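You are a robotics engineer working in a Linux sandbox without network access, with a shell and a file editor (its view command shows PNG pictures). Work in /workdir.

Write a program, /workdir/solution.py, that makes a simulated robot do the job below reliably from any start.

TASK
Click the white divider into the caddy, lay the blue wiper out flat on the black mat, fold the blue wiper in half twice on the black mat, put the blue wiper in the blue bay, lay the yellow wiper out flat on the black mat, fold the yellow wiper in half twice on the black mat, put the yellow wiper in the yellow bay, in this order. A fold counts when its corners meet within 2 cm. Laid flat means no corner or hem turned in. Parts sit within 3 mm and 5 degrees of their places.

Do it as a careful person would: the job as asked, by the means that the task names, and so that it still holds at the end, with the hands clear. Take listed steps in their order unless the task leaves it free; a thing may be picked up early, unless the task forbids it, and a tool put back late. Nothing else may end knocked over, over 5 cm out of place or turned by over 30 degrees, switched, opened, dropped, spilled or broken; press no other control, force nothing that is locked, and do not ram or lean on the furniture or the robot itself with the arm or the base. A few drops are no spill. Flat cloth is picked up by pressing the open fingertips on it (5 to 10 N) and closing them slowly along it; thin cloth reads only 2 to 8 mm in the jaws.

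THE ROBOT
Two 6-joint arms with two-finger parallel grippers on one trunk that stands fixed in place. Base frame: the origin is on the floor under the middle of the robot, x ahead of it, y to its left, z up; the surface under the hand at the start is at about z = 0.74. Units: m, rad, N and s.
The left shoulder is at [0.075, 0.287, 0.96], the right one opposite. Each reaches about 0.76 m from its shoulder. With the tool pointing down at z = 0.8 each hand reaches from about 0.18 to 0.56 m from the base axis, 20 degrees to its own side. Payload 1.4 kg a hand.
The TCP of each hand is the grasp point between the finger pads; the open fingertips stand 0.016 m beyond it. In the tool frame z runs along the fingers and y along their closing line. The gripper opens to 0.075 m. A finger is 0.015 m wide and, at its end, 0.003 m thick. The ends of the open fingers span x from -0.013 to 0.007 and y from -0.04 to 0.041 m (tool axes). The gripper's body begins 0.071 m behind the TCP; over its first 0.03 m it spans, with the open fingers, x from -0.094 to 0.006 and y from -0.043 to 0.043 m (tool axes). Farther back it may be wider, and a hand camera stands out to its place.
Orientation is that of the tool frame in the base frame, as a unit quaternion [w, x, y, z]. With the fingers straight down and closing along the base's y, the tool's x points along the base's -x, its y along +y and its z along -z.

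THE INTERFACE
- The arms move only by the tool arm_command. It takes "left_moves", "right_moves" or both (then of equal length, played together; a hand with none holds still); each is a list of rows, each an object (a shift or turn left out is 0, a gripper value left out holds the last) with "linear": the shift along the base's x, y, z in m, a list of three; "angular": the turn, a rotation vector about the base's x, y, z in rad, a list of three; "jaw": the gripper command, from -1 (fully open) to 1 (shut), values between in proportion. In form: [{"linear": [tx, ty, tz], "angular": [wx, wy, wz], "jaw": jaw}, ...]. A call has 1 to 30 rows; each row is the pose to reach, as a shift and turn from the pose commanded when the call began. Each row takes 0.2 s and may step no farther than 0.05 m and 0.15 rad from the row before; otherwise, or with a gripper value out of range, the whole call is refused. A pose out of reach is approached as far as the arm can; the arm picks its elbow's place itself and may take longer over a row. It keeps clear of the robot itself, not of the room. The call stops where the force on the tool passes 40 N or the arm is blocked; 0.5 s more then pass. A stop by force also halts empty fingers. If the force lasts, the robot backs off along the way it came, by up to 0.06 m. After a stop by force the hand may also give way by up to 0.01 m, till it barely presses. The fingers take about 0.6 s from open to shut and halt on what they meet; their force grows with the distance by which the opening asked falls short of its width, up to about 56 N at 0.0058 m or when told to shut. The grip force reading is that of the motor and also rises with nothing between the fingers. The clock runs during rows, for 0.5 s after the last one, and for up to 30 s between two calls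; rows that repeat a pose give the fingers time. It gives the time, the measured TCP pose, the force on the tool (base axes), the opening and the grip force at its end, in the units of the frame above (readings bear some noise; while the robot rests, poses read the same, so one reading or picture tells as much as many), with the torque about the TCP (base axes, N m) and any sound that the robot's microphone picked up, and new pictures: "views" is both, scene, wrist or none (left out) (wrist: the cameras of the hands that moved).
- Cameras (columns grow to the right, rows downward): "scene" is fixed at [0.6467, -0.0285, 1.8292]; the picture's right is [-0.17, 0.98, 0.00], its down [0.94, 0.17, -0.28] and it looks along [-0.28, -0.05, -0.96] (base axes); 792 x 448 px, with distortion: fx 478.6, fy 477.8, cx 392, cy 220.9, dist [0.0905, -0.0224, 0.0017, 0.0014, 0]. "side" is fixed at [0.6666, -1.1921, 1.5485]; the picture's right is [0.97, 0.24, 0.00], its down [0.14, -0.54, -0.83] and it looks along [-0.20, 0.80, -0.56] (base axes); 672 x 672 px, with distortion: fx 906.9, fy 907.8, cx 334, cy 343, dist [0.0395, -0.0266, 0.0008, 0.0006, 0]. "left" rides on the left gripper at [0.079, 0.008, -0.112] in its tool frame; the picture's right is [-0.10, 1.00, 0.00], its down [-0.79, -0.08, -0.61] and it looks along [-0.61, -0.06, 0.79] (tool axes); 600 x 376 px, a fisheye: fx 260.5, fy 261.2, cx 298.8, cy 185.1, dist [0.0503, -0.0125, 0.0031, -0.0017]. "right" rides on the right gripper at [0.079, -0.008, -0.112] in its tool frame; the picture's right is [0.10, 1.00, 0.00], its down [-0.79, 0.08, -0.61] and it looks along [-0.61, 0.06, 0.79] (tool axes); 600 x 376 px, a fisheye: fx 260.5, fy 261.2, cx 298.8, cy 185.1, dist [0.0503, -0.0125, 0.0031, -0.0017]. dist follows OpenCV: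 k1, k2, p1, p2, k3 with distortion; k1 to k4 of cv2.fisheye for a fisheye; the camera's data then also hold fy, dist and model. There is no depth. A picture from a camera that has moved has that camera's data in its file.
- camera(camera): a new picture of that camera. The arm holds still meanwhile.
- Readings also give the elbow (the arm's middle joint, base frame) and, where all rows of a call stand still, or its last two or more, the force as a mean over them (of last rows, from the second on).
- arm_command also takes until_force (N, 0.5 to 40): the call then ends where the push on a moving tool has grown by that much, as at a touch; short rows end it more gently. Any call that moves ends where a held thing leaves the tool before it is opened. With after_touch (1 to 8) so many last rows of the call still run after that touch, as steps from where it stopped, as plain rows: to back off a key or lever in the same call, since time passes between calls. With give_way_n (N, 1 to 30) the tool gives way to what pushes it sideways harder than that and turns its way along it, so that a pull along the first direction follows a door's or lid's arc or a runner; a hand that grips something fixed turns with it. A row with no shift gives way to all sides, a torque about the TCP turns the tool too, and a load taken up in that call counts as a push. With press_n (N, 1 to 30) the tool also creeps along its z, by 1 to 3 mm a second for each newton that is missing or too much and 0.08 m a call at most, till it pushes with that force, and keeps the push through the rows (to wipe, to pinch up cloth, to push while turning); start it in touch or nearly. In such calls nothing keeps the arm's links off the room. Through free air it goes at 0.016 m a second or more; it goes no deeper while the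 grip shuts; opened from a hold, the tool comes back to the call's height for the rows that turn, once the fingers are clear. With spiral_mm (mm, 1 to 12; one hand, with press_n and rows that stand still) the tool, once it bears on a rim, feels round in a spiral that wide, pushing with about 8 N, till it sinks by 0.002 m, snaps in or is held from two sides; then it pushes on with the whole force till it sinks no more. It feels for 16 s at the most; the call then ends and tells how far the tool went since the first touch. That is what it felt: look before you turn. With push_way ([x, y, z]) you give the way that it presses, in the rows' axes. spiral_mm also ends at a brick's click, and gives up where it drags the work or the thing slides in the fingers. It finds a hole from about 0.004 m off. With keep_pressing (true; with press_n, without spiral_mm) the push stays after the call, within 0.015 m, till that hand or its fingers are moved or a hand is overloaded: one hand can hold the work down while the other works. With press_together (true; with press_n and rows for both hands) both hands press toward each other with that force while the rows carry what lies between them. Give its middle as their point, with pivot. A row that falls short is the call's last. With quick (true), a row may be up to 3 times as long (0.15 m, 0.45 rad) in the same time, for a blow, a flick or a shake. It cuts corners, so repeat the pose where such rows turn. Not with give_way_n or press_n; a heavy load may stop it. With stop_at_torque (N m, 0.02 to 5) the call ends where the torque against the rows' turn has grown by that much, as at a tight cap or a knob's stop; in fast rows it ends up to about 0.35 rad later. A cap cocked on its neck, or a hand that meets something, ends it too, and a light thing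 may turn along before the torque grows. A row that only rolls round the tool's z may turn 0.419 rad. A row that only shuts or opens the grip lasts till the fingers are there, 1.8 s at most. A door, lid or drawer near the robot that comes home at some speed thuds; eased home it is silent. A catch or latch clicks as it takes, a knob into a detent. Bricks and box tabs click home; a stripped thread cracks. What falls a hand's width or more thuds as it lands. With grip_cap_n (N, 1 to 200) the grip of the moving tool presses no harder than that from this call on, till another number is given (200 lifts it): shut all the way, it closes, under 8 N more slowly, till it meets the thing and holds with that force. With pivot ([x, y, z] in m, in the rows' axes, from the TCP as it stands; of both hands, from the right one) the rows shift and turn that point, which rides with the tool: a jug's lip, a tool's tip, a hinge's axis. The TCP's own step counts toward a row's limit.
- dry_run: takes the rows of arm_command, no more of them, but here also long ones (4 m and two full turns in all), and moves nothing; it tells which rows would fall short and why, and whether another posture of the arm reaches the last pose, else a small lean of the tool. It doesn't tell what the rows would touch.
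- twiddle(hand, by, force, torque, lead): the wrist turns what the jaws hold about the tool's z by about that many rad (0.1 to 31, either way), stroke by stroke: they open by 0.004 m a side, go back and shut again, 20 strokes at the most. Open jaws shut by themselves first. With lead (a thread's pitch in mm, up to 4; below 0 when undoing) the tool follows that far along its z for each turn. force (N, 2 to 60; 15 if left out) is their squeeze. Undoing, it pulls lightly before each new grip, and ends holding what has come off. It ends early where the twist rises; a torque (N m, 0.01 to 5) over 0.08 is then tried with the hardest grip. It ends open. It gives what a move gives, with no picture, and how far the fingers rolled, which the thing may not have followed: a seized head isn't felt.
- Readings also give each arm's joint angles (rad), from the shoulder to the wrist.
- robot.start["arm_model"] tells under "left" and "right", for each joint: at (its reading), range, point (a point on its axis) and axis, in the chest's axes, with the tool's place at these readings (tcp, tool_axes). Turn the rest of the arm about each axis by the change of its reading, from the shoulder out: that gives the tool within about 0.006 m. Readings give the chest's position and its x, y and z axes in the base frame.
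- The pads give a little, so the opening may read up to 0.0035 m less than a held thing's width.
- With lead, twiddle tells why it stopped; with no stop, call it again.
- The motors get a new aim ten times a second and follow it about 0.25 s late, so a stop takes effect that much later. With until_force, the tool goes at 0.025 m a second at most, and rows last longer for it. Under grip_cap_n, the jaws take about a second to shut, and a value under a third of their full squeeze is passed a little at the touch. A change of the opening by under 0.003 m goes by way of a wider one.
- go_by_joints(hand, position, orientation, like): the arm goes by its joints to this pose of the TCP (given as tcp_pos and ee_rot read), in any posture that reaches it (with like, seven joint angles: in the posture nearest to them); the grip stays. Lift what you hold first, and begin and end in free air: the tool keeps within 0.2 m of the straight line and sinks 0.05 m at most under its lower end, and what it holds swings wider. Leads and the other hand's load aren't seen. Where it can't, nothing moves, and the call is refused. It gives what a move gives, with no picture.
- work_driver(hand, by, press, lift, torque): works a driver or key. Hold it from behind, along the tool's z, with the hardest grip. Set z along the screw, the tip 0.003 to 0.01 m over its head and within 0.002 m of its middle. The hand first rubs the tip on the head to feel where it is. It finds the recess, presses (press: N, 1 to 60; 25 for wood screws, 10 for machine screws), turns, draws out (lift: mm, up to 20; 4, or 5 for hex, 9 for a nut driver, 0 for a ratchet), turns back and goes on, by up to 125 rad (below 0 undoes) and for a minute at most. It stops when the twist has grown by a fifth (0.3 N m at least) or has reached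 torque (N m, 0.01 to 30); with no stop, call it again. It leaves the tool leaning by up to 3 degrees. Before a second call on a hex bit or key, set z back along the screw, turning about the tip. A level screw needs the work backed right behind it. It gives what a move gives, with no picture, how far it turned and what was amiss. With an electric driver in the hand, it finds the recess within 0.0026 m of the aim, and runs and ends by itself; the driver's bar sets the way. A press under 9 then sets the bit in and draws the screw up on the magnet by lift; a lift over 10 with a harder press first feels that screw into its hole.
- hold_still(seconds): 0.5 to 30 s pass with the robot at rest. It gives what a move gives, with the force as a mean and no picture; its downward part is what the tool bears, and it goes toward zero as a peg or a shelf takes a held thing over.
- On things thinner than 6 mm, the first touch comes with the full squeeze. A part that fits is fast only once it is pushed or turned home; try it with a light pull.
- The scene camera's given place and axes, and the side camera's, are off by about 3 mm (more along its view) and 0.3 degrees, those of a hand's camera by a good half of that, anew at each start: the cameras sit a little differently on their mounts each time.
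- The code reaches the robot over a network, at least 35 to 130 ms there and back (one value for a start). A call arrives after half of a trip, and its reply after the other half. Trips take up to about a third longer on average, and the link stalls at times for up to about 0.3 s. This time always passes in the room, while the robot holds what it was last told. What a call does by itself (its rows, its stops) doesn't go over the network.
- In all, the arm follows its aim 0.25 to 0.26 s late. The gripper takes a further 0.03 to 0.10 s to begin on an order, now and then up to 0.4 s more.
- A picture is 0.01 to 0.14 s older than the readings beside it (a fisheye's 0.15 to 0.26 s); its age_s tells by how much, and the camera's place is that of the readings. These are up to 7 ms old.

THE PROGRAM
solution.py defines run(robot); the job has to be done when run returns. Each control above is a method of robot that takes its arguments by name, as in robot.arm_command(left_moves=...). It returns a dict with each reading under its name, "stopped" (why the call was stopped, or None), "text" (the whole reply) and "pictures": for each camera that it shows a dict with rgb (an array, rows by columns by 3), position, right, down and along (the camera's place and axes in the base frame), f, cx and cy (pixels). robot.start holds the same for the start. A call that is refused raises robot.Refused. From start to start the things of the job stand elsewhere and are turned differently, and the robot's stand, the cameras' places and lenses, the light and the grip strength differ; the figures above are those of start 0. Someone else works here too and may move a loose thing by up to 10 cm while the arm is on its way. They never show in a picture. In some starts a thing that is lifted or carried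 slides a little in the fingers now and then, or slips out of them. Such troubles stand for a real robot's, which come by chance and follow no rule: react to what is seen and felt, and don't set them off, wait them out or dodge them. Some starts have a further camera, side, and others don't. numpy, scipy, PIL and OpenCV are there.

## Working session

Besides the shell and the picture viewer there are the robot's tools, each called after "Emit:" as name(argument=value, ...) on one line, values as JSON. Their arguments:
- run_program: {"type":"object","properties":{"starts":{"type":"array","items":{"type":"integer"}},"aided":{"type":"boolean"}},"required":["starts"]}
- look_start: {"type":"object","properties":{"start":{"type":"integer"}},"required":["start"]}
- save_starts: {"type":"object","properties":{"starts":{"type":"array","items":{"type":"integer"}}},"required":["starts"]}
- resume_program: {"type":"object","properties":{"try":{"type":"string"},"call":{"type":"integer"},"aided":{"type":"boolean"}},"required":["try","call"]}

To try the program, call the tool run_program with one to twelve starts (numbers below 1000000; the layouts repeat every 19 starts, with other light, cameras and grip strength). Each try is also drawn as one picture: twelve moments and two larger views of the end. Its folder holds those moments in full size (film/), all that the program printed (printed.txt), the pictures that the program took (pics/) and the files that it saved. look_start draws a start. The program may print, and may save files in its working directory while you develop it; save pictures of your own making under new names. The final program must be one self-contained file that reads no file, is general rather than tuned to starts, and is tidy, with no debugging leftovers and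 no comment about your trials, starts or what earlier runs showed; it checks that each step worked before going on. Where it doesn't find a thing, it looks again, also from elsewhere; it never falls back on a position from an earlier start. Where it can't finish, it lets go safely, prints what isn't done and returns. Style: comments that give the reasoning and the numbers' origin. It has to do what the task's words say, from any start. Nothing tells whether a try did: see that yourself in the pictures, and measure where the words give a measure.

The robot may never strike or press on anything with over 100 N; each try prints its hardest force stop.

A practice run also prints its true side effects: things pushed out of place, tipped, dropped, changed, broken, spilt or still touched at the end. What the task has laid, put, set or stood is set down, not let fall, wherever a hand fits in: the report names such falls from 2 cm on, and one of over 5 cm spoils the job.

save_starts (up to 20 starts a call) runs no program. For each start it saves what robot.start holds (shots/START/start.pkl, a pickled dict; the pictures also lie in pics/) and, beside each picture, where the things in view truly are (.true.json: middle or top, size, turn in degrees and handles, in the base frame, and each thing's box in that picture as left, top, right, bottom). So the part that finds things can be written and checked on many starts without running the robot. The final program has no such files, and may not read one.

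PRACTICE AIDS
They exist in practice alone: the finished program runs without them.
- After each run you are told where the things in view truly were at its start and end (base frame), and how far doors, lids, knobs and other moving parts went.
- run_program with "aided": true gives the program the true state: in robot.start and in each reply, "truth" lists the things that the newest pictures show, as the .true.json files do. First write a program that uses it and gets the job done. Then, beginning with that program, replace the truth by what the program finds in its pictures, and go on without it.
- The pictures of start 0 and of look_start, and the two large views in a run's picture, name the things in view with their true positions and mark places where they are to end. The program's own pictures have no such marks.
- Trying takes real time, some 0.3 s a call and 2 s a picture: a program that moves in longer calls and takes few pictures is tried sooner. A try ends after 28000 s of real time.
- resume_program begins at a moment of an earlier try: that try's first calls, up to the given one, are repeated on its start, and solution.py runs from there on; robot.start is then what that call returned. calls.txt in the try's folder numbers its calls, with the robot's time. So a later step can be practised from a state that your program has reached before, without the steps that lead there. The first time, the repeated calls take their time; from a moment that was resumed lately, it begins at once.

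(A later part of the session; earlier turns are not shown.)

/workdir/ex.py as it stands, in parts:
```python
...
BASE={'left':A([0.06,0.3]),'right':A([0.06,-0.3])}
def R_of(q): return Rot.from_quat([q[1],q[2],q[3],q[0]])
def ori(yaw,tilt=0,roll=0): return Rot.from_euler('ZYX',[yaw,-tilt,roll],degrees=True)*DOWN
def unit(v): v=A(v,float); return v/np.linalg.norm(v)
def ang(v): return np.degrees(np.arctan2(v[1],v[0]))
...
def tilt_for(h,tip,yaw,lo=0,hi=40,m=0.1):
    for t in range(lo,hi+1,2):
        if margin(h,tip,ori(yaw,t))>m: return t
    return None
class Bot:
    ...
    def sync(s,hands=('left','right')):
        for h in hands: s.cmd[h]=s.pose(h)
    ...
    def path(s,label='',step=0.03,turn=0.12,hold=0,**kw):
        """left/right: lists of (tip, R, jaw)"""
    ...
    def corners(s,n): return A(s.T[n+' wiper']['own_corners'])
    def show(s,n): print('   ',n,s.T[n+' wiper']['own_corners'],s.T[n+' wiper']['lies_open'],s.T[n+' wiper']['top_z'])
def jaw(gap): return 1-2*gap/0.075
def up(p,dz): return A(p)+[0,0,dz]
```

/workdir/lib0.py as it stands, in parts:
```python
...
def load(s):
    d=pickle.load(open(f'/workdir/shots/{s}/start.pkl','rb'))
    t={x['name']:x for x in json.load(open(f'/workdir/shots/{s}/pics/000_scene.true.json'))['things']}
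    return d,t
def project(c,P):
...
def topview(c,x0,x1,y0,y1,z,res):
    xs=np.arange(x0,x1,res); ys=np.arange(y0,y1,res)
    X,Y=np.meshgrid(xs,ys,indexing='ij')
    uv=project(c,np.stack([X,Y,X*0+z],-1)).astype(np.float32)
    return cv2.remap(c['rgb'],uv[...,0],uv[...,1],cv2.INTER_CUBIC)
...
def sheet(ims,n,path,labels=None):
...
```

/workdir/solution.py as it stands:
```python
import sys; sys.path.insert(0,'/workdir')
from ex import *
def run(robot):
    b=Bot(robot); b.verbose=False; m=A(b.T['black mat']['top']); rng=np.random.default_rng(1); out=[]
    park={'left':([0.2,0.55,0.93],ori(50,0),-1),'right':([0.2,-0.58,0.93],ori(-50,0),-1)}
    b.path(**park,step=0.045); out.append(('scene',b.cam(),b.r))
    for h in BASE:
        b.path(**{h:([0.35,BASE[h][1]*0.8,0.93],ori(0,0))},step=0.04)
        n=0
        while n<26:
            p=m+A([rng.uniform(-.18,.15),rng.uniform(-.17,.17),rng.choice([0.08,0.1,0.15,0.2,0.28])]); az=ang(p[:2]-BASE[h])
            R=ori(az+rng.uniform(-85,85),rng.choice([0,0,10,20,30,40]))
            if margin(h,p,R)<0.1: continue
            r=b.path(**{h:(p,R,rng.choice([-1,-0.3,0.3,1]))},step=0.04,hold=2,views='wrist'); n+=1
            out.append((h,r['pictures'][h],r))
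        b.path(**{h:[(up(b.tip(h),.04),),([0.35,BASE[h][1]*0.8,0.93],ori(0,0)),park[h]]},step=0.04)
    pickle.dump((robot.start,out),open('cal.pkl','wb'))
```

Emit:
run_program(starts=[0,1,4,6,8,16], aided=true)

```text
start 0: the program ran to its end; ended at 163 s after 58 calls; force stops 0; side effects: none; picture: runs/004_start0/film.png
truly, at the start (base frame, m): white divider middle [0.473, -0.329, 0.771], turned -3.0 degrees; blue wiper middle [0.311, 0.233, 0.759], its own corners [[0.251, 0.325, 0.741], [0.273, 0.221, 0.741], [0.31, 0.146, 0.741], [0.39, 0.306, 0.743]], 31% lying open; black mat top [0.47, -0.09, 0.743], turned -90.0 degrees; blue bay top [0.356, -0.46, 0.744], turned -90.0 degrees; yellow wiper middle [0.608, 0.206, 0.757], its own corners [[0.574, 0.253, 0.741], [0.655, 0.202, 0.741], [0.692, 0.13, 0.741], [0.486, 0.208, 0.741]], 33% lying open; yellow bay top [0.544, -0.46, 0.744], turned -90.0 degrees; wiper caddy middle [0.45, -0.46, 0.758], turned -90.0 degrees
truly, at the end (base frame, m): white divider middle [0.473, -0.329, 0.771], turned -3.0 degrees; blue wiper middle [0.311, 0.233, 0.759], its own corners [[0.251, 0.325, 0.741], [0.273, 0.221, 0.741], [0.31, 0.146, 0.741], [0.39, 0.306, 0.743]], 31% lying open; black mat top [0.47, -0.09, 0.743], turned -90.0 degrees; blue bay top [0.356, -0.46, 0.744], turned -90.0 degrees; yellow wiper middle [0.608, 0.206, 0.757], its own corners [[0.574, 0.253, 0.741], [0.655, 0.202, 0.741], [0.692, 0.13, 0.741], [0.486, 0.208, 0.741]], 33% lying open; yellow bay top [0.544, -0.46, 0.744], turned -90.0 degrees; wiper caddy middle [0.45, -0.46, 0.758], turned -90.0 degrees; folded blue t-shirt middle [0.452, 0.801, 0.769], turned -89.0 degrees; folded blue t-shirt middle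 [0.46, 0.792, 0.749], turned -91.0 degrees

start 1: the program ran to its end; ended at 117 s after 58 calls; force stops 0; side effects: none; picture: runs/004_start1/film.png
truly, at the start (base frame, m): white divider middle [0.438, -0.227, 0.771], turned 1.0 degrees; blue wiper middle [0.395, 0.321, 0.76], its own corners [[0.341, 0.409, 0.741], [0.361, 0.308, 0.741], [0.394, 0.225, 0.741], [0.461, 0.392, 0.743]], 31% lying open; black mat top [0.52, 0.01, 0.743], turned -90.0 degrees; blue bay top [0.406, -0.36, 0.744], turned -90.0 degrees; yellow wiper middle [0.654, 0.312, 0.756], its own corners [[0.636, 0.361, 0.741], [0.703, 0.306, 0.741], [0.707, 0.198, 0.75], [0.52, 0.35, 0.741]], 36% lying open; yellow bay top [0.594, -0.36, 0.744], turned -90.0 degrees; wiper caddy middle [0.5, -0.36, 0.758], turned -90.0 degrees
truly, at the end (base frame, m): white divider middle [0.438, -0.227, 0.771], turned 1.0 degrees; blue wiper middle [0.395, 0.321, 0.76], its own corners [[0.341, 0.409, 0.741], [0.361, 0.308, 0.741], [0.394, 0.225, 0.741], [0.461, 0.392, 0.743]], 31% lying open; black mat top [0.52, 0.01, 0.743], turned -90.0 degrees; blue bay top [0.406, -0.36, 0.744], turned -90.0 degrees; yellow wiper middle [0.654, 0.312, 0.756], its own corners [[0.636, 0.361, 0.741], [0.703, 0.306, 0.741], [0.707, 0.198, 0.75], [0.52, 0.35, 0.741]], 36% lying open; yellow bay top [0.594, -0.36, 0.744], turned -90.0 degrees; wiper caddy middle [0.5, -0.36, 0.758], turned -90.0 degrees

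start 4: the program ran to its end; ended at 155 s after 58 calls; force stops 0; side effects: none; picture: runs/004_start4/film.png
truly, at the start (base frame, m): white divider middle [0.428, -0.382, 0.771], turned -3.0 degrees; blue wiper middle [0.319, 0.212, 0.76], its own corners [[0.259, 0.302, 0.741], [0.279, 0.21, 0.741], [0.308, 0.121, 0.741], [0.396, 0.278, 0.743]], 29% lying open; black mat top [0.47, -0.14, 0.743], turned -90.0 degrees; blue bay top [0.356, -0.51, 0.744], turned -90.0 degrees; yellow wiper middle [0.588, 0.162, 0.758], its own corners [[0.612, 0.222, 0.743], [0.636, 0.136, 0.741], [0.6, 0.046, 0.745], [0.488, 0.24, 0.741]], 32% lying open; yellow bay top [0.544, -0.51, 0.744], turned -90.0 degrees; wiper caddy middle [0.45, -0.51, 0.758], turned -90.0 degrees
truly, at the end (base frame, m): white divider middle [0.428, -0.382, 0.771], turned -3.0 degrees; blue wiper middle [0.319, 0.212, 0.76], its own corners [[0.259, 0.302, 0.741], [0.279, 0.21, 0.741], [0.308, 0.121, 0.741], [0.396, 0.278, 0.743]], 29% lying open; black mat top [0.47, -0.14, 0.743], turned -90.0 degrees; blue bay top [0.356, -0.51, 0.744], turned -90.0 degrees; yellow wiper middle [0.588, 0.162, 0.758], its own corners [[0.612, 0.222, 0.743], [0.636, 0.136, 0.741], [0.6, 0.046, 0.745], [0.488, 0.24, 0.741]], 32% lying open; yellow bay top [0.544, -0.51, 0.744], turned -90.0 degrees; wiper caddy middle [0.45, -0.51, 0.758], turned -90.0 degrees; folded blue t-shirt middle [0.452, 0.751, 0.769], turned -89.0 degrees; folded blue t-shirt middle [0.46, 0.742, 0.749], turned -91.0 degrees

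start 6: the program ran to its end; ended at 173 s after 58 calls; force stops 0; side effects: none; picture: runs/004_start6/film.png
truly, at the start (base frame, m): white divider middle [0.374, -0.18, 0.771], turned 0.0 degrees; blue wiper middle [0.258, 0.406, 0.758], its own corners [[0.194, 0.498, 0.741], [0.236, 0.398, 0.741], [0.264, 0.302, 0.741], [0.332, 0.482, 0.743]], 32% lying open; black mat top [0.42, 0.06, 0.743], turned -90.0 degrees; blue bay top [0.306, -0.31, 0.744], turned -90.0 degrees; yellow wiper middle [0.522, 0.423, 0.757], its own corners [[0.493, 0.494, 0.741], [0.582, 0.436, 0.741], [0.597, 0.344, 0.741], [0.404, 0.427, 0.741]], 34% lying open; yellow bay top [0.494, -0.31, 0.744], turned -90.0 degrees; wiper caddy middle [0.4, -0.31, 0.758], turned -90.0 degrees
truly, at the end (base frame, m): white divider middle [0.374, -0.18, 0.771], turned 0.0 degrees; blue wiper middle [0.258, 0.406, 0.758], its own corners [[0.194, 0.498, 0.741], [0.236, 0.398, 0.741], [0.264, 0.302, 0.741], [0.332, 0.482, 0.743]], 32% lying open; black mat top [0.42, 0.06, 0.743], turned -90.0 degrees; blue bay top [0.306, -0.31, 0.744], turned -90.0 degrees; yellow wiper middle [0.522, 0.423, 0.757], its own corners [[0.493, 0.494, 0.741], [0.582, 0.436, 0.741], [0.597, 0.344, 0.741], [0.404, 0.427, 0.741]], 34% lying open; yellow bay top [0.494, -0.31, 0.744], turned -90.0 degrees; wiper caddy middle [0.4, -0.31, 0.758], turned -90.0 degrees

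start 8: the program ran to its end; ended at 172 s after 58 calls; force stops 0; side effects: none; picture: runs/004_start8/film.png
truly, at the start (base frame, m): white divider middle [0.345, -0.264, 0.771], turned 7.0 degrees; blue wiper middle [0.308, 0.305, 0.761], its own corners [[0.249, 0.395, 0.741], [0.286, 0.303, 0.741], [0.305, 0.217, 0.741], [0.375, 0.382, 0.743]], 28% lying open; black mat top [0.47, -0.04, 0.743], turned -90.0 degrees; blue bay top [0.356, -0.41, 0.744], turned -90.0 degrees; yellow wiper middle [0.604, 0.276, 0.757], its own corners [[0.594, 0.358, 0.741], [0.662, 0.286, 0.741], [0.656, 0.169, 0.743], [0.496, 0.314, 0.741]], 33% lying open; yellow bay top [0.544, -0.41, 0.744], turned -90.0 degrees; wiper caddy middle [0.45, -0.41, 0.758], turned -90.0 degrees
truly, at the end (base frame, m): white divider middle [0.345, -0.264, 0.771], turned 7.0 degrees; blue wiper middle [0.308, 0.305, 0.761], its own corners [[0.249, 0.395, 0.741], [0.286, 0.303, 0.741], [0.305, 0.217, 0.741], [0.375, 0.382, 0.743]], 28% lying open; black mat top [0.47, -0.04, 0.743], turned -90.0 degrees; blue bay top [0.356, -0.41, 0.744], turned -90.0 degrees; yellow wiper middle [0.604, 0.276, 0.757], its own corners [[0.594, 0.358, 0.741], [0.662, 0.286, 0.741], [0.656, 0.169, 0.743], [0.496, 0.314, 0.741]], 33% lying open; yellow bay top [0.544, -0.41, 0.744], turned -90.0 degrees; wiper caddy middle [0.45, -0.41, 0.758], turned -90.0 degrees; folded blue t-shirt middle [0.452, 0.851, 0.769], turned -89.0 degrees; folded blue t-shirt middle [0.46, 0.842, 0.749], turned -91.0 degrees

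start 16: the program ran to its end; ended at 116 s after 58 calls; force stops 0; side effects: none; picture: runs/004_start16/film.png
truly, at the start (base frame, m): white divider middle [0.431, -0.219, 0.771], turned 173.0 degrees; blue wiper middle [0.395, 0.321, 0.76], its own corners [[0.341, 0.409, 0.741], [0.361, 0.308, 0.741], [0.394, 0.225, 0.741], [0.461, 0.392, 0.743]], 31% lying open; black mat top [0.52, 0.01, 0.743], turned -90.0 degrees; blue bay top [0.406, -0.36, 0.744], turned -90.0 degrees; yellow wiper middle [0.65, 0.353, 0.756], its own corners [[0.616, 0.405, 0.741], [0.701, 0.343, 0.741], [0.724, 0.242, 0.741], [0.527, 0.358, 0.741]], 36% lying open; yellow bay top [0.594, -0.36, 0.744], turned -90.0 degrees; wiper caddy middle [0.5, -0.36, 0.758], turned -90.0 degrees
truly, at the end (base frame, m): white divider middle [0.431, -0.219, 0.771], turned 173.0 degrees; blue wiper middle [0.395, 0.321, 0.76], its own corners [[0.341, 0.409, 0.741], [0.361, 0.308, 0.741], [0.394, 0.225, 0.741], [0.461, 0.392, 0.743]], 31% lying open; black mat top [0.52, 0.01, 0.743], turned -90.0 degrees; blue bay top [0.406, -0.36, 0.744], turned -90.0 degrees; yellow wiper middle [0.65, 0.353, 0.756], its own corners [[0.616, 0.405, 0.741], [0.701, 0.343, 0.741], [0.724, 0.242, 0.741], [0.527, 0.358, 0.741]], 36% lying open; yellow bay top [0.594, -0.36, 0.744], turned -90.0 degrees; wiper caddy middle [0.5, -0.36, 0.758], turned -90.0 degrees
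```

```bash
cd /workdir; python3 -c "
from lib0 import *
ims=[]
for s in (4,8,16,6):
    st,out=pickle.load(open(f'runs/004_start{s}/cal.pkl','rb'))
    d,t=load(s); m=t['black mat']['top']
    im=topview(out[0][1],m[0]-.4,m[0]+.55,m[1]-.8,m[1]+.8,0.743,0.0018).copy()
    for k in np.arange(-.8,.81,.1): cv2.line(im,(int((k+.8)/.0018),0),(int((k+.8)/.0018),8),(255,255,255))
    ims.append(im)
sheet(ims,2,'tmp/a.png',[4,8,16,6])
"; for s in 0 1 4 6 8 16; do stat -c %y runs/004_start$s/solution.py runs/004_start$s/film.png; done
```

```text
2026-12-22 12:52:59.258385102 +0000
1970-01-01 00:00:00.000000000 +0000
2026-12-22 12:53:01.532874588 +0000
1970-01-01 00:00:00.000000000 +0000
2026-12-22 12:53:02.227152211 +0000
1970-01-01 00:00:00.000000000 +0000
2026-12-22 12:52:57.825462647 +0000
1970-01-01 00:00:00.000000000 +0000
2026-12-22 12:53:03.664500504 +0000
1970-01-01 00:00:00.000000000 +0000
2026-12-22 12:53:03.480435457 +0000
1970-01-01 00:00:00.000000000 +0000
```

View /workdir/tmp/a.png

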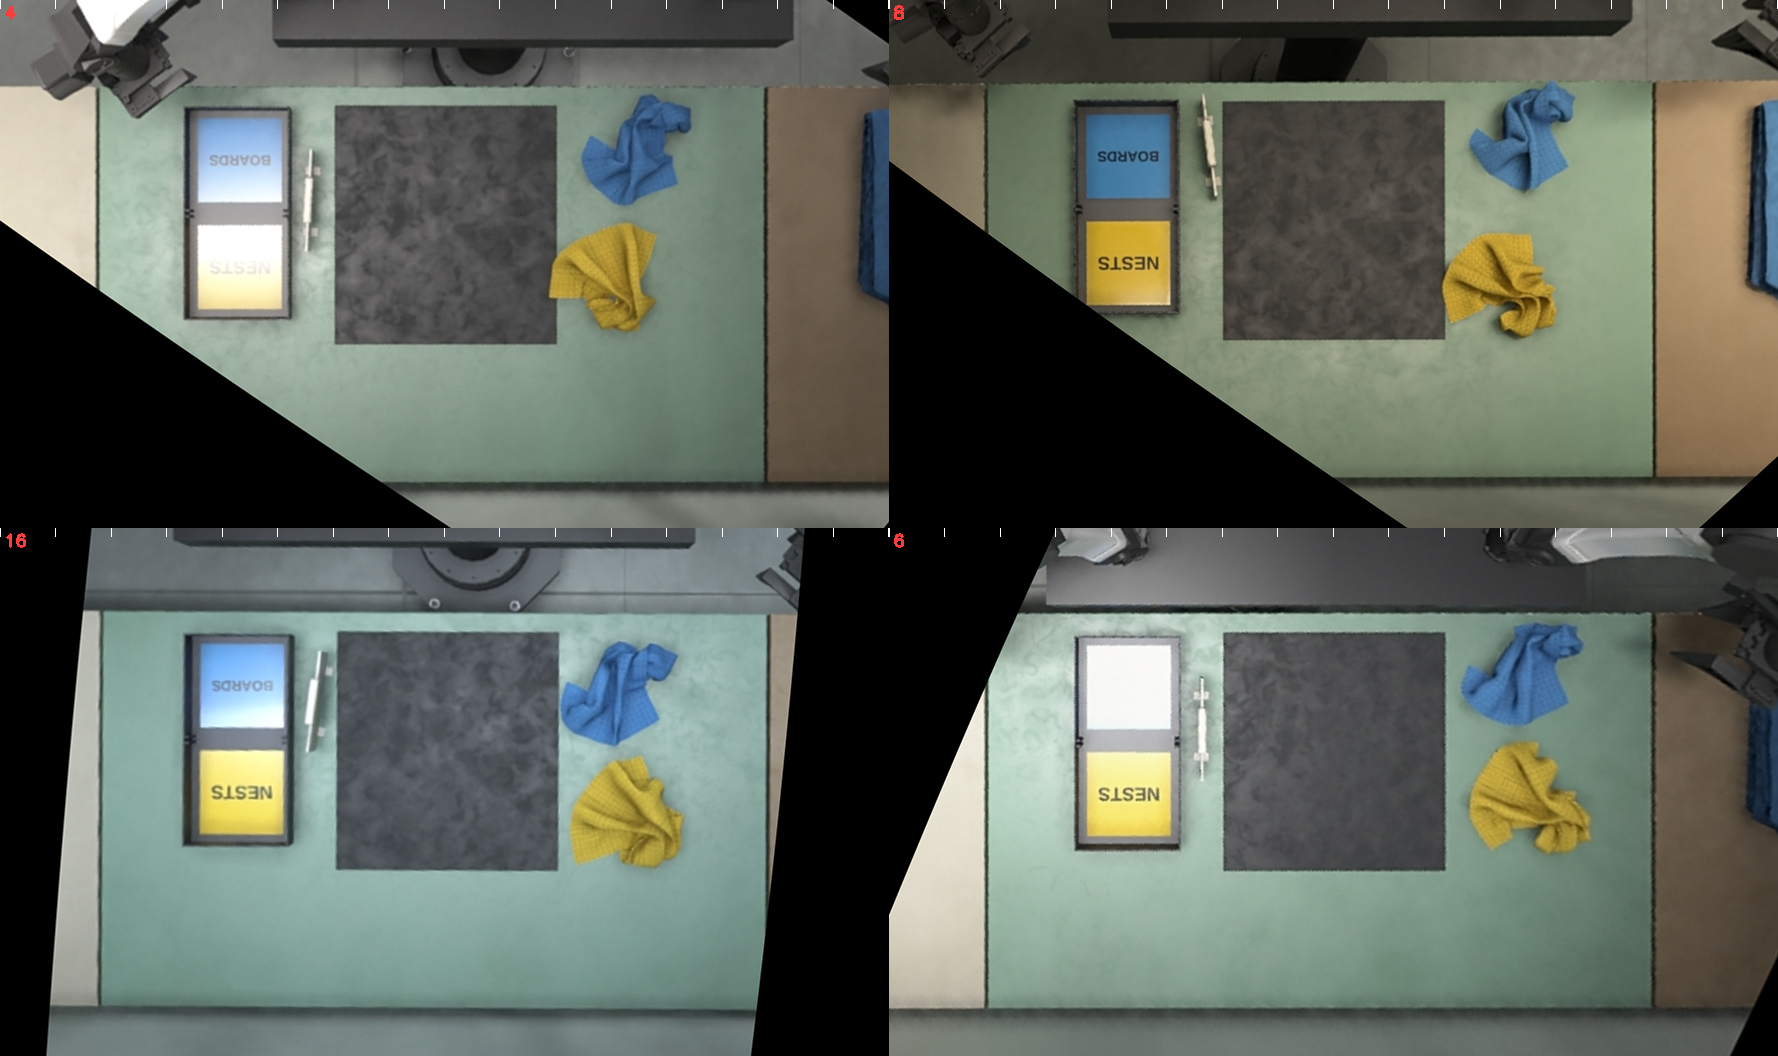

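```bash
cd /workdir; mkdir -p parts; cat > vis.py <<'EOF'
import numpy as np, cv2
from scipy.spatial.transform import Rotation as Rot
from lib0 import project
A=np.array
def axes(c): return np.column_stack([c['right'],c['down'],c['along']])
def moved(c,R,t):
    M=R@axes(c); return dict(c,position=R@c['position']+t,right=M[:,0],down=M[:,1],along=M[:,2])
def gripper_mask(c,p,R,gap):
    m=np.zeros(c['rgb'].shape[:2],np.uint8); g=gap/2
    solids=[[(0.004,s*(g-.001),0.018),(0.004,s*(g+.005),0.018),(0.008,s*(g+.011),-0.03),(0.012,s*(g+.019),-0.068),(0.004,s*(g+.018),-0.082),(-0.055,s*(g-.002),-0.068),(0.008,s*(g-.001),-.068)] for s in(1,-1)]
    solids.append([(0.008,s*y,z) for s in(1,-1) for y,z in((0.044,-0.071),(0,-0.071),(0.04,-0.095),(0.03,-0.125))])
    for S in solids:
        cv2.fillConvexPoly(m,cv2.convexHull(project(c,p+R.apply(S)).astype(np.int32)),1)
    return m
def rect_edges(c,sx,sy,z,yaw=0):
    co,si=np.cos(yaw),np.sin(yaw)
    P=[A([c[0]+co*a*sx/2-si*b*sy/2,c[1]+si*a*sx/2+co*b*sy/2,z]) for a,b in((-1,-1),(1,-1),(1,1),(-1,1))]
    return [(P[i],P[(i+1)%4]) for i in range(4)]
def samples(edges,sign,kind,step=0.008):
    """rows: point, direction to the bright side, kind"""
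    out=[]
    for a,b in edges:
        L=np.linalg.norm(b-a); t=(b-a)/L; n=sign*A([-t[1],t[0],0])
        for s in np.arange(step,L-step/2,step): out.append([*(a+t*s),*n,kind])
    return A(out)
def sample(im,uv):
    return cv2.remap(im,uv[...,0].astype(np.float32),uv[...,1].astype(np.float32),cv2.INTER_LINEAR,borderMode=cv2.BORDER_CONSTANT,borderValue=0)
def prep(c,mask):
    rgb=cv2.GaussianBlur(c['rgb'].astype(np.float32),(0,0),0.7)
    l=np.log(cv2.GaussianBlur(rgb,(0,0),1.0)+6)
    gr=l[...,1]-0.5*(l[...,0]+l[...,2]); yb=l[...,0]-l[...,2]
    green=((gr>0.08)&(np.abs(yb+0.08)<0.42)).astype(np.float32)
    col=(np.abs(yb)>0.55).astype(np.float32)
    h,w=gr.shape; v,u=np.mgrid[:h,:w]
    ok=(mask==0)
    if c['model']=='fisheye': ok&=np.hypot(u-c['cx'],v-c['cy'])<0.5*w
    return np.dstack([rgb[...,1],green,col,ok.astype(np.float32)])
def measure(c,F,S,rng):
    P=S[:,:3]; N=S[:,3:6]; T=np.cross(N,[0,0,1.])
    u=project(c,P); t=project(c,P+0.001*T)-u; t/=np.linalg.norm(t,axis=1)[:,None]+1e-12
    n=np.column_stack([-t[:,1],t[:,0]]); scale=((project(c,P+0.001*N)-u)*n).sum(1); n*=np.sign(scale)[:,None]
    h,w=F.shape[:2]
    idx=np.flatnonzero((u[:,0]>3)&(u[:,0]<w-4)&(u[:,1]>3)&(u[:,1]<h-4)&((P-c['position'])@c['along']>0.02)&(np.abs(scale)>0.1))
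    if len(idx)==0: return idx,np.zeros((0,2)),np.zeros((0,2))
    s=np.arange(-rng-4,rng+4.01,0.5); pr=sample(F,u[idx,None]+s[None,:,None]*n[idx,None])
    G=pr[...,0]; k=7; m=slice(k,-k)
    g=(G[:,k+1:-k+1]-G[:,k-1:-k-1]); hi=pr[:,2*k:]; lo=pr[:,:-2*k]
    ratio=(hi[...,0]+4)/(lo[...,0]+4)
    valid=(hi[...,3]>.99)&(lo[...,3]>.99)&(ratio>1.2)&(lo[...,1]<.5)&(lo[...,2]<.5)
    valid&=np.where(S[idx,6,None]==0,hi[...,1]>.5,hi[...,1]<.5)
    pk=np.zeros_like(valid); pk[:,1:-1]=(g[:,1:-1]>=g[:,:-2])&(g[:,1:-1]>g[:,2:])
    sc=np.where(valid&pk,g/(G[:,m]+10)*np.exp(-0.5*(s[m]/rng)**2),0); j=sc.argmax(1); r=np.arange(len(j)); ok=sc[r,j]>0.03
    r=r[ok];j=j[ok]; a,b,cc=g[r,j-1],g[r,j],g[r,j+1]
    d=s[m][j]+0.25*(a-cc)/(a-2*b+cc-1e-9); idx=idx[ok]
    return idx,u[idx]+d[:,None]*n[idx],n[idx]
def locate(c,F,S,pivot,ranges=(30,20,10,5,3,3),prior=(0.06,0.012)):
    x=np.zeros(6); W=np.diag([1/prior[0]**2]*3+[1/prior[1]**2]*3)
    def cam(x):
        R=Rot.from_rotvec(x[:3]).as_matrix(); return moved(c,R,pivot-R@pivot+x[3:])
    H=W; res=np.zeros(0)
    for rng in ranges:
        idx,q,n=measure(cam(x),F,S,rng)
        if len(idx)<6: break
        f=lambda x:((project(cam(x),S[idx,:3])-q)*n).sum(1)
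        r0=f(x); J=np.column_stack([(f(x+1e-4*e)-r0)/1e-4 for e in np.eye(6)]); dx=np.zeros(6)
        for sig in (rng/2,rng/3,rng/5,rng/7,rng/7):
            res=r0+J@dx; w=1/(1+(res/sig)**2)/(2*sig)**2
            H=J.T@(J*w[:,None])+W; dx=dx-np.linalg.solve(H,J.T@(w*res)+W@(x+dx))
        x=x+dx; res=f(x)
    return x,cam(x),np.linalg.inv(H),idx,q,res
def landmarks(m,k,lab=(0.151,0.152,0.095)):
    return np.vstack([samples(rect_edges(m,0.43,0.40,0.743),-1,0),samples(rect_edges([m[0]+0.107,m[1]-0.024],0.714,1.192,0.74),1,0,0.015)]+[samples(rect_edges([k[0]+s*lab[2],k[1]],lab[0],lab[1],0.744),1,1,0.005) for s in(1,-1)])
EOF
cat > t_loc.py <<'EOF'
from lib0 import *; from vis import *; from ex import R_of
import time
ims=[];allr={}
for s in (0,1,4,6,8,16):
    st,out=pickle.load(open(f'runs/004_start{s}/cal.pkl','rb')); d,t=load(s)
    S=landmarks(t['black mat']['top'],t['wiper caddy']['centre']); allr[s]=[]
    for i,(h,c,r) in enumerate(out[1:]):
        p=A(r[h+'_tcp_pos']);R=R_of(r[h+'_ee_rot']); t0=time.time()
        m=gripper_mask(c,p,R,r[h+'_finger_gap']); F=prep(c,m)
        x,c2,C,idx,q,res=locate(c,F,S,p); sd=np.sqrt(np.diag(C))
        allr[s].append((h,r[h+'_joint angles'],p,R,x,C,(np.abs(res)<1).sum(),len(res)))
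        if s==0 and i%2==0: print(h[0],np.degrees(R.inv().apply(x[:3])).round(1),(x[3:]*1e3).round(1),'sd',np.degrees(sd[:3]).max().round(2),(sd[3:].max()*1e3).round(1),len(res),(np.abs(res)<1).sum(),round(time.time()-t0,2))
        if i in(3,33):
            im=c['rgb'].copy(); cv2.drawContours(im,cv2.findContours(m,cv2.RETR_LIST,1)[0],-1,(255,0,255))
            for u in project(c2,S[:,:3]): cv2.circle(im,tuple(np.round(u).astype(int)),0,(255,0,0))
            for u in q: cv2.circle(im,tuple(np.round(u).astype(int)),1,(0,255,255))
            ims.append(im)
sheet(ims,3,'tmp/a.png'); pickle.dump(allr,open('tmp/allr.pkl','wb'))
EOF
python3 t_loc.py
```

```text
l [-0.1  0.4 -1.2] [-1.5  1.1  0.2] sd 0.11 0.7 96 96 0.04
l [ 0.1  0.9 -1.1] [-3.4 -0.5 -2.7] sd 0.12 1.4 268 233 0.04
l [-0.5  1.  -0.7] [  4.8  -1.2 -11.5] sd 0.14 0.9 216 182 0.03
l [-0.6  0.4 -0.2] [-0.2  3.5 -5.2] sd 0.08 0.5 250 236 0.03
l [-0.4  0.6 -0.7] [-2.4  1.4 -3. ] sd 0.07 0.4 362 346 0.03
l [ 0.1  1.4 -0.9] [ 0.3  6.1 -6.1] sd 0.15 0.9 181 165 0.03
l [ 0.7  0.4 -1. ] [-0.1  4.1 -0.4] sd 0.21 1.0 131 130 0.03
l [-0.5  0.6 -0.8] [-1.9  3.  -3.8] sd 0.07 0.4 232 222 0.03
l [-0.3  1.2 -0.4] [-0.5  5.1 -8.5] sd 0.09 0.7 199 178 0.03
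l [ 0.3  0.6 -0.4] [-2.3  3.9 -3.2] sd 0.12 1.3 149 149 0.03
l [ 0.6  0.6 -1.1] [-0.3  3.9 -2.5] sd 0.11 0.8 205 184 0.03
l [ 0.1  1.  -0.8] [-1.9  5.1 -4. ] sd 0.08 0.9 226 204 0.03
l [-0.3  0.3 -0.9] [-3.6  3.3 -2.7] sd 0.15 1.6 142 142 0.02
r [-0.4  2.9  1.2] [ -0.8 -10.5  -4.5] sd 0.07 0.4 231 224 0.03
r [1.  2.8 0.5] [ 0.3 -9.6 -5.6] sd 0.11 0.7 225 192 0.03
r [1.7 2.3 1.5] [ 1.2 -8.8 -0.4] sd 0.06 0.3 290 272 0.03
r [-0.4  2.7  1.6] [-1.5 -6.3 -0.8] sd 0.06 0.3 286 267 0.03
r [1.2 2.7 1. ] [-1.1 -2.3 -0.1] sd 0.07 0.4 243 234 0.03
r [ 1.5  2.5 -0.5] [  2.   -8.9 -10.6] sd 0.09 0.8 225 224 0.03
r [0.8 3.  1.4] [  0.6 -11.5  -3.2] sd 0.07 0.3 195 189 0.03
r [-2.7  0.2  1.8] [-2.7 -8.9 -2.1] sd 0.1 0.8 152 152 0.03
r [-0.1  3.1  0.7] [-1.3 -8.3 -8.5] sd 0.08 0.7 208 208 0.03
r [2.2 2.2 1.2] [ 1.7 -9.3 -2.8] sd 0.09 0.6 346 327 0.04
r [ 0.8  1.8 -0.7] [ -6.3 -13.1  -6.3] sd 0.34 2.7 159 141 0.03
r [-1.9  2.2  1.5] [-0.6 -9.6 -2.1] sd 0.11 0.6 121 120 0.03
r [1.4 2.9 0.9] [  1.6 -11.   -5.9] sd 0.08 0.7 199 195 0.03
```

View /workdir/tmp/a.png

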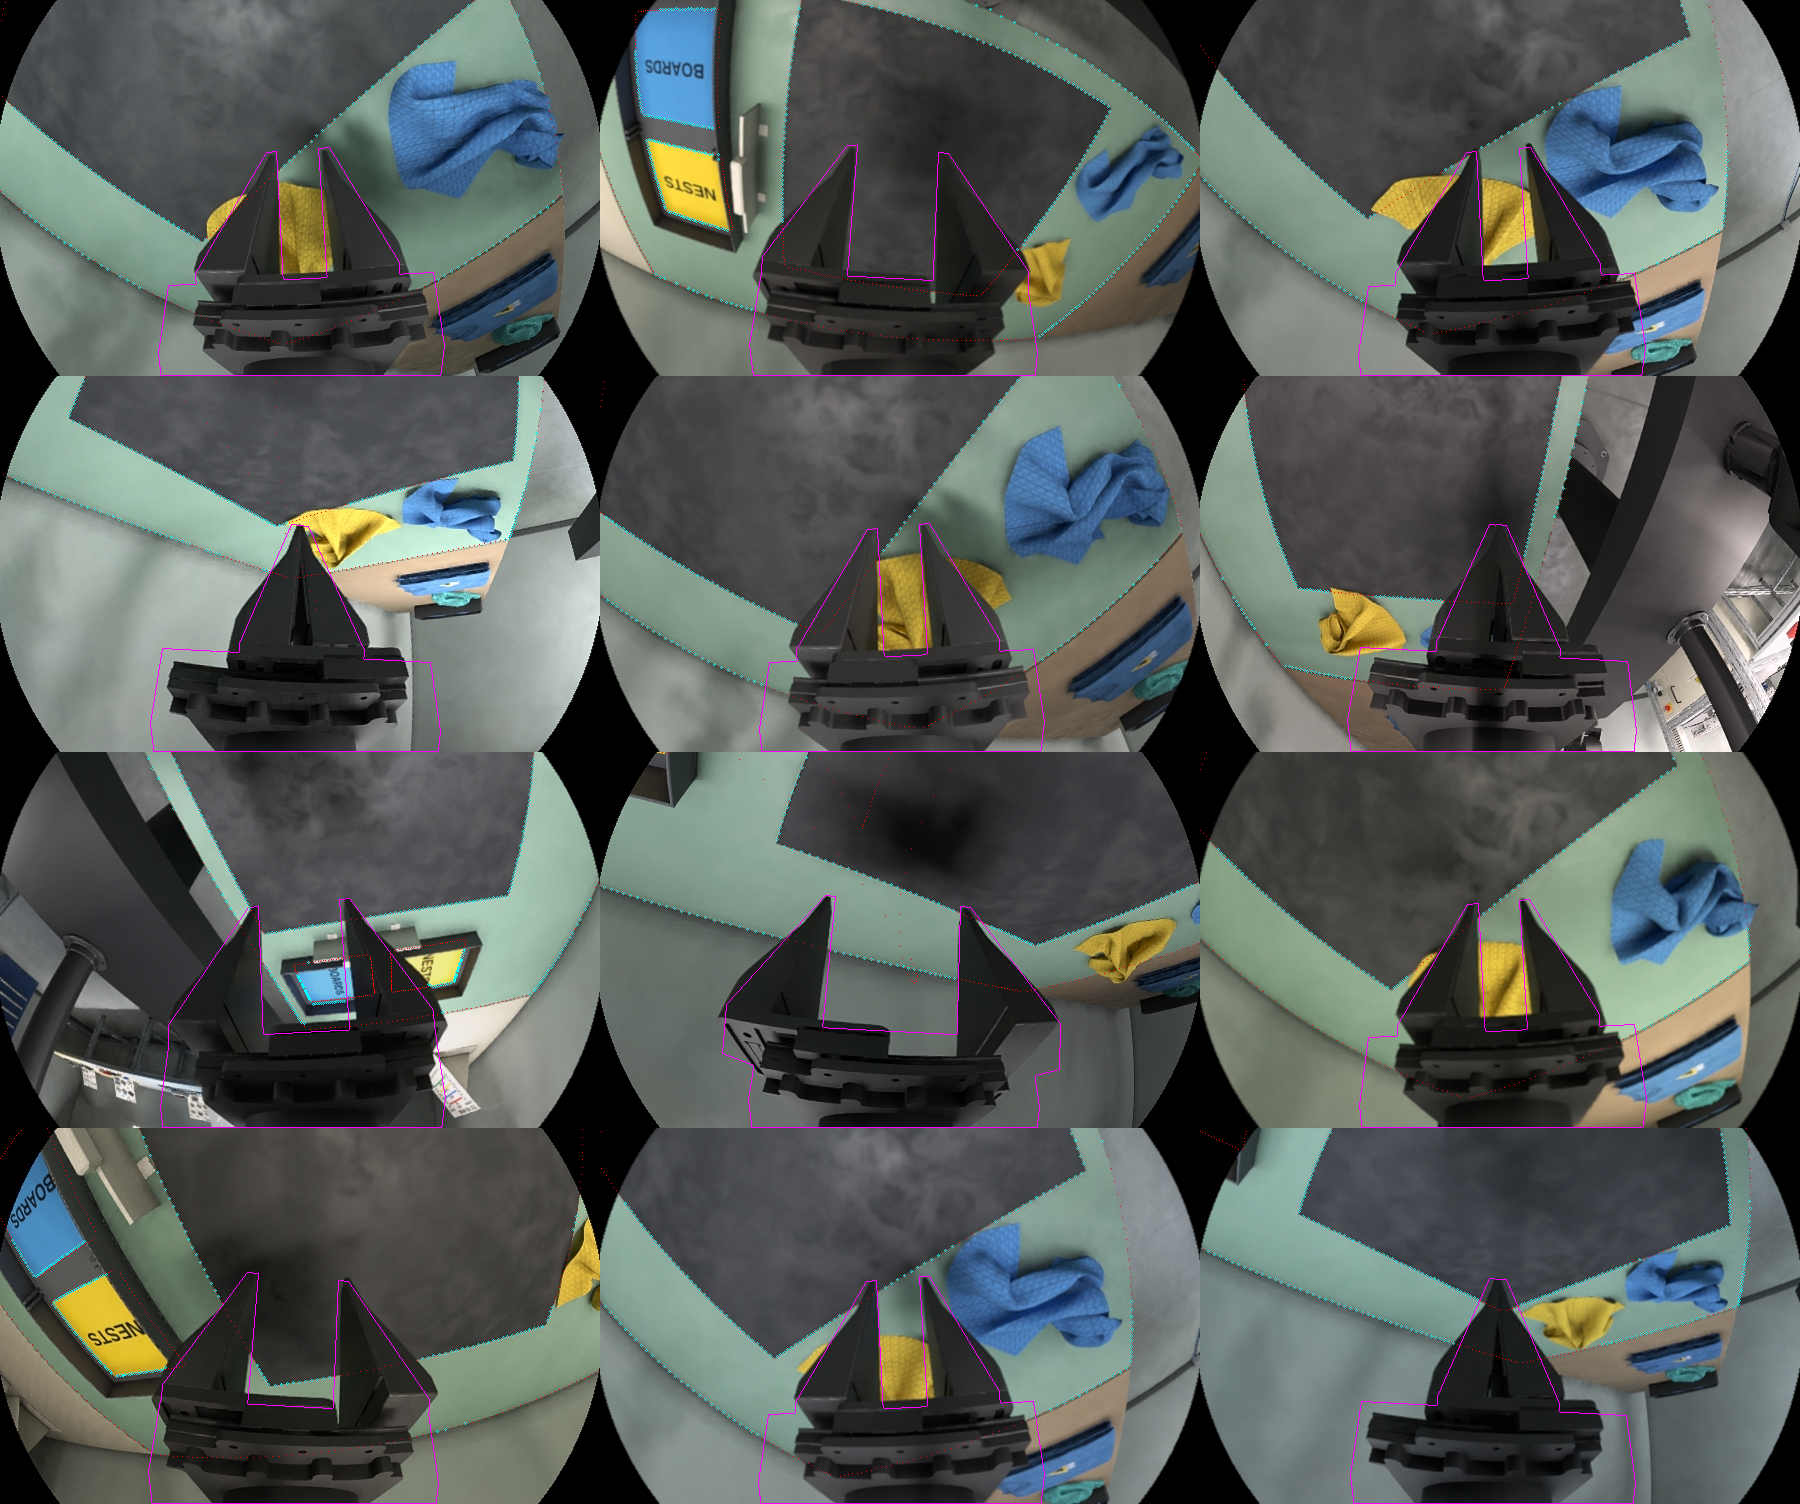

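```bash
cd /workdir; cat > t_err.py <<'EOF'
from lib0 import *; from vis import *
np.set_printoptions(suppress=True,linewidth=160)
allr=pickle.load(open('tmp/allr.pkl','rb'))
def jac(M,q):
    R=np.eye(3);t=np.zeros(3);ax=[];pt=[]
    for i in (0,1,3,4,5,6):
        a=R@M['axis'][i];p=R@M['point'][i]+t; ax.append(a);pt.append(p)
        Q=Rot.from_rotvec(a*(q[i]-M['at'][i])).as_matrix(); R=Q@R; t=Q@(t-p)+p
    tcp=R@M['tcp']+t
    return np.column_stack([np.r_[a,np.cross(a,tcp-p)] for a,p in zip(ax,pt)]),tcp+[0,0,.96],ax,pt
for s,L in allr.items():
    d,t=load(s)
    for h in('left','right'):
        D=[];Q=[];X=[];Js=[]
        for hh,q,p,R,x,C,n,N in L:
            if hh!=h or np.sqrt(np.diag(C))[3:].max()>0.0012: continue
            J,tcp,ax,pt=jac(d['arm_model'][h],q); D.append(np.linalg.solve(J,x));Q.append(q);X.append(x);Js.append(J)
        D=A(D);X=A(X); W=np.diag([1/.01]*3+[1/.003]*3)
        o=np.linalg.lstsq(np.vstack([W@J for J in Js]),np.concatenate([W@x for x in X]),rcond=None)[0]
        E=A([x-J@o for x,J in zip(X,Js)])
        print(s,h[0],len(D),'dq',np.degrees(np.median(D,0)).round(1),'sd',np.degrees(D.std(0)).round(1),'mean x',np.degrees(X[:,:3].mean(0)).round(1),(X[:,3:].mean(0)*1e3).round(0),'res',np.degrees(E[:,:3].std(0)).round(1),(E[:,3:].std(0)*1e3).round(1))
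        if s==4 and h=='right':
            for q,dq in zip(Q,D): print('   ',np.delete(q,2),np.degrees(dq).round(1))
EOF
python3 t_err.py
```

```text
0 l 21 dq [-0.3  0.   0.5  0.5 -0.1  0.6] sd [0.3 1.2 2.3 1.7 0.2 0.5] mean x [0.5 0.8 0.8] [-0.  3. -3.] res [0.5 0.2 0.3] [2.6 2.5 2.5]
0 r 22 dq [-1.4  1.3 -1.6  2.7 -1.4  0. ] sd [0.3 0.4 1.  0.8 0.3 0.4] mean x [-0.3  2.8 -1.2] [-0. -9. -4.] res [0.3 0.2 0.2] [1.6 2.2 1.5]
1 l 25 dq [ 0.4  1.1 -2.2  2.2  1.5  0.6] sd [0.3 0.6 1.  1.  0.4 0.6] mean x [1.6 0.2 0.6] [ 1.  1. -0.] res [0.3 0.3 0.3] [2.3 2.1 2.4]
1 r 21 dq [ 0.5 -5.2  7.4 -7.2  0.4 -1.8] sd [0.4 0.7 1.7 1.2 0.4 0.3] mean x [ 1.6 -5.   2.1] [-1.  4.  9.] res [0.3 0.3 0.3] [2.2 3.4 3.4]
4 l 24 dq [-1.6  2.5 -3.4  3.8 -2.  -5.1] sd [0.3 0.7 1.6 1.1 0.3 0.4] mean x [ 2.1  2.  -3.7] [ 6.  9. -7.] res [0.3 0.2 0.2] [1.6 2.4 1.8]
4 r 23 dq [-1.7  2.2 -2.8  4.1 -1.6  2.3] sd [0.7 0.9 1.8 1.5 0.5 0.9] mean x [ 0.6  3.6 -3.3] [-1. -8. -4.] res [0.4 0.3 0.3] [2.3 4.  2.5]
    [ 0.419 -0.044  2.391  0.73   2.087  1.44 ] [-3.4  1.9 -1.7  1.6 -1.8  0.3]
    [0.684 0.396 1.843 0.585 1.719 0.424] [-2.3  1.5 -1.7  3.8 -1.5  1.9]
    [0.368 0.244 2.189 0.274 1.868 0.553] [-2.4  2.1 -2.6  3.6 -2.3  1.7]
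    [ 0.59   0.859  0.681  1.33   1.346 -0.693] [-1.7  3.7 -6.3  6.8 -1.3  2.4]
    [0.562 0.513 1.836 0.546 2.227 1.183] [-2.3  0.8 -0.7  1.8 -2.   1. ]
    [ 0.314  0.447  1.564  0.796  1.473 -0.284] [-1.4  2.3 -3.5  4.9 -1.6  2.6]
    [ 0.576  0.864  1.157  1.119  1.567 -0.288] [-1.6  2.6 -4.1  5.  -1.   2.3]
    [0.4   0.759 1.089 0.944 1.967 0.822] [-1.6  2.9 -4.6  5.  -1.8  2.5]
    [0.545 0.466 1.522 1.037 1.7   0.826] [-2.   2.4 -3.4  4.6 -1.3  2.1]
    [-0.089  0.15   2.264  0.73   1.573  1.126] [-1.1  3.1 -4.2  4.6 -1.3  3.2]
    [0.356 0.92  1.058 1.164 1.573 0.185] [-1.5  3.  -5.4  5.8 -1.1  2.8]
    [ 0.332  0.979  0.846  1.196  1.443 -0.827] [-1.3  4.3 -7.8  7.3 -1.3  2.7]
    [0.866 0.234 1.456 0.791 1.82  0.309] [-1.6  0.9 -0.2  3.1 -1.9  2.2]
    [ 0.764  0.469  1.307  1.213  1.484 -0.541] [-1.9  1.6 -2.   4.3 -1.2  2.1]
    [0.531 0.195 2.22  0.284 2.128 0.843] [-2.7  1.4 -1.2  1.9 -2.5  0.9]
    [0.084 0.152 1.958 0.714 1.714 0.4  ] [-0.1  3.2 -3.   3.  -1.   4.4]
    [0.744 0.478 1.799 0.691 1.868 1.037] [-2.4  1.4 -1.6  3.6 -1.5  1.5]
    [0.738 0.108 1.581 1.042 2.149 0.899] [-2.   1.3 -0.7  2.2 -1.8  1.7]
    [ 0.3    0.305  1.81   0.517  1.436 -0.236] [-1.7  2.1 -2.8  4.6 -1.9  2.5]
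    [ 0.494  0.433  1.379  1.333  1.567 -0.038] [-1.6  2.2 -3.   4.1 -1.1  2.6]
    [ 0.061 -0.105  2.351  0.199  1.515 -0.075] [-1.6  2.4 -2.   3.1 -2.2  2.8]
    [0.625 0.019 2.342 0.445 1.981 0.855] [-3.4  1.6 -1.2  2.  -2.4  0.4]
    [ 0.04   0.286  1.388  0.82   1.274 -0.375] [-1.1  2.6 -3.5  4.5 -1.8  3.2]
6 l 22 dq [-1.8  2.6 -2.6  4.1 -1.5  2. ] sd [0.5 0.8 2.  1.3 0.4 0.5] mean x [0.6 4.1 3.3] [-0.  7. -5.] res [0.4 0.3 0.2] [1.6 3.7 2.9]
6 r 25 dq [-0.1  0.2  0.5 -0.3  0.1  0.1] sd [0.8 0.5 1.  1.3 0.5 0.9] mean x [-0.3  0.2 -0.2] [ 0. -2. -4.] res [0.4 0.3 0.4] [3.6 2.  2.5]
8 l 17 dq [-0.8  0.6 -0.9  2.3 -1.  -1.3] sd [0.4 0.6 1.3 0.9 0.3 0.5] mean x [ 0.7  1.5 -0.7] [-1.  6.  0.] res [0.3 0.2 0.2] [2.4 2.2 2.2]
8 r 24 dq [ 0.3  1.2 -1.5  1.2  1.1 -2.2] sd [0.5 0.7 1.4 1.1 0.3 0.5] mean x [-1.6 -0.3  2.1] [ 2. -2. -1.] res [0.3 0.3 0.2] [2.  2.7 2.4]
16 l 26 dq [-1.   0.4 -0.5  1.4 -2.2 -2.5] sd [0.3 0.5 0.8 0.6 0.4 0.3] mean x [-0.1  1.7 -1.9] [-1.  5. -3.] res [0.4 0.2 0.2] [1.9 1.4 2.5]
16 r 26 dq [ 0.4 -0.7  0.7  0.1  1.3  2.2] sd [0.1 0.3 0.4 0.2 0.1 0.2] mean x [-0.5 -0.  -2.1] [-3. -1.  2.] res [0.1 0.1 0.2] [1.  1.3 0.5]
```

```bash
cd /workdir; python3 - <<'EOF'
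import pickle,numpy as np
allr=pickle.load(open('tmp/allr.pkl','rb'))
for s,L in allr.items():
    for h in('left','right'):
        X=np.array([x for hh,q,p,R,x,C,n,N in L if hh==h and np.sqrt(np.diag(C))[3:].max()<0.0012])
        print(s,h[0],np.degrees(X[:,:3].std(0)).round(2),(X[:,3:].std(0)*1e3).round(1),end=' | ')
EOF
cat >> ex.py <<'EOF'
import vis, builtins
_log=None
def print(*a):
    global _log
    if _log is None: _log=open('log.txt','w')
    builtins.print(*a,file=_log,flush=True)
class Cal(Bot):
    """true-frame commands"""
    def __init__(s,robot):
        s.err={h:np.zeros(6) for h in BASE}; Bot.__init__(s,robot)
        if 'black mat' not in s.T: s.cam()
        s.S=vis.landmarks(s.T['black mat']['top'],s.T['wiper caddy']['centre']); s.mat=A(s.T['black mat']['top'])
    def pose(s,h):
        p,R=Bot.pose(s,h); return p+s.err[h][3:],Rot.from_rotvec(s.err[h][:3])*R
    def look(s,h):
        c=s.r['pictures'].get(h) or s.cam(h); p,R=Bot.pose(s,h)
        x,c2,C,idx,q,res=vis.locate(c,vis.prep(c,vis.gripper_mask(c,p,R,s.r[h+'_finger_gap'])),s.S,p); sd=np.sqrt(np.diag(C))
        print('   look',h,np.degrees(x[:3]).round(1),(x[3:]*1e3).round(1),'sd',(sd[3:].max()*1e3).round(1),(np.abs(res)<1).sum(),len(res))
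        if sd[3:].max()<0.004 and (np.abs(res)<1).sum()>40:
            e=s.err[h]; p,R=s.cmd[h]; s.cmd[h]=(p-e[3:]+x[3:],Rot.from_rotvec(x[:3])*Rot.from_rotvec(-e[:3])*R); s.err[h]=x
        return c2
PARK={'left':([0.2,0.5,0.93],ori(40,0)),'right':([0.2,-0.52,0.93],ori(-40,0))}
EOF
cat > solution.py <<'EOF'
import sys; sys.path.insert(0,'/workdir')
from ex import *
def pinch(b,G,gap=0.04,z=0.741,F=7):
    b.path('above',**{h:(A([p[0],p[1],0.83]),R,jaw(gap)) for h,(p,R) in G.items()},hold=1,views='wrist')
    b.sync(G); [b.look(h) for h in G]
    b.path('near',**{h:(A([p[0],p[1],z+.02]),R) for h,(p,R) in G.items()},hold=1,views='wrist');[b.look(h) for h in G]
    for h,(p,R) in G.items():
        b.path('touch',**{h:[(A([p[0],p[1],z+.015]),R),(A([p[0],p[1],z-.02]),R)]},until_force=5)
        b.path('press',**{h:(None,)},hold=3,press_n=F,views='wrist')
        b.path('close',**{h:[(None,None,j) for j in np.linspace(jaw(gap),1,10)]},hold=1,press_n=F,views='wrist')
def run(robot):
    b=Cal(robot); b.path('park',right=PARK['right'])
    C=b.corners('blue'); 
    d=unit([-0.2,-1,0]); p=C[3]+0.033*d
    yaw=ang(d);t=tilt_for('left',p,yaw); print(t)
    R=ori(yaw,t)
    pinch(b,{'left':(p,R)}); b.show('blue')
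    b.path('lift',left=(up(p,.03),),views='wrist'); b.show('blue'); b.cam('side')
    b.path('lift',left=[(up(p,.15),),(b.mat+[0,0.1,0.38],ori(0,50))],views='both',step=0.02); b.show('blue'); b.cam('side')
    b.path('wait',left=(None,),hold=10,views='both',step=0.02); b.show('blue'); b.cam('side')
EOF
```

```text
0 l [0.63 0.27 0.31] [2.8 2.8 3. ] | 0 r [0.75 0.22 0.33] [2.  2.7 2.9] | 1 l [0.32 0.59 0.39] [2.3 2.  2.6] | 1 r [0.39 0.67 0.42] [1.3 2.6 2.5] | 4 l [1.27 0.89 0.25] [2.5 2.5 2.9] | 4 r [1.31 0.75 0.67] [2.5 4.7 3.6] | 6 l [1.29 0.69 0.57] [2.4 4.2 3.2] | 6 r [0.45 0.3  0.36] [3.4 2.2 2.5] | 8 l [0.73 0.25 0.27] [2.4 2.1 3.1] | 8 r [0.52 0.46 0.35] [2.1 3.  2.2] | 16 l [1.18 0.69 0.51] [2.3 2.  3.7] | 16 r [0.32 0.53 0.23] [1.8 1.5 0.6] | 
```

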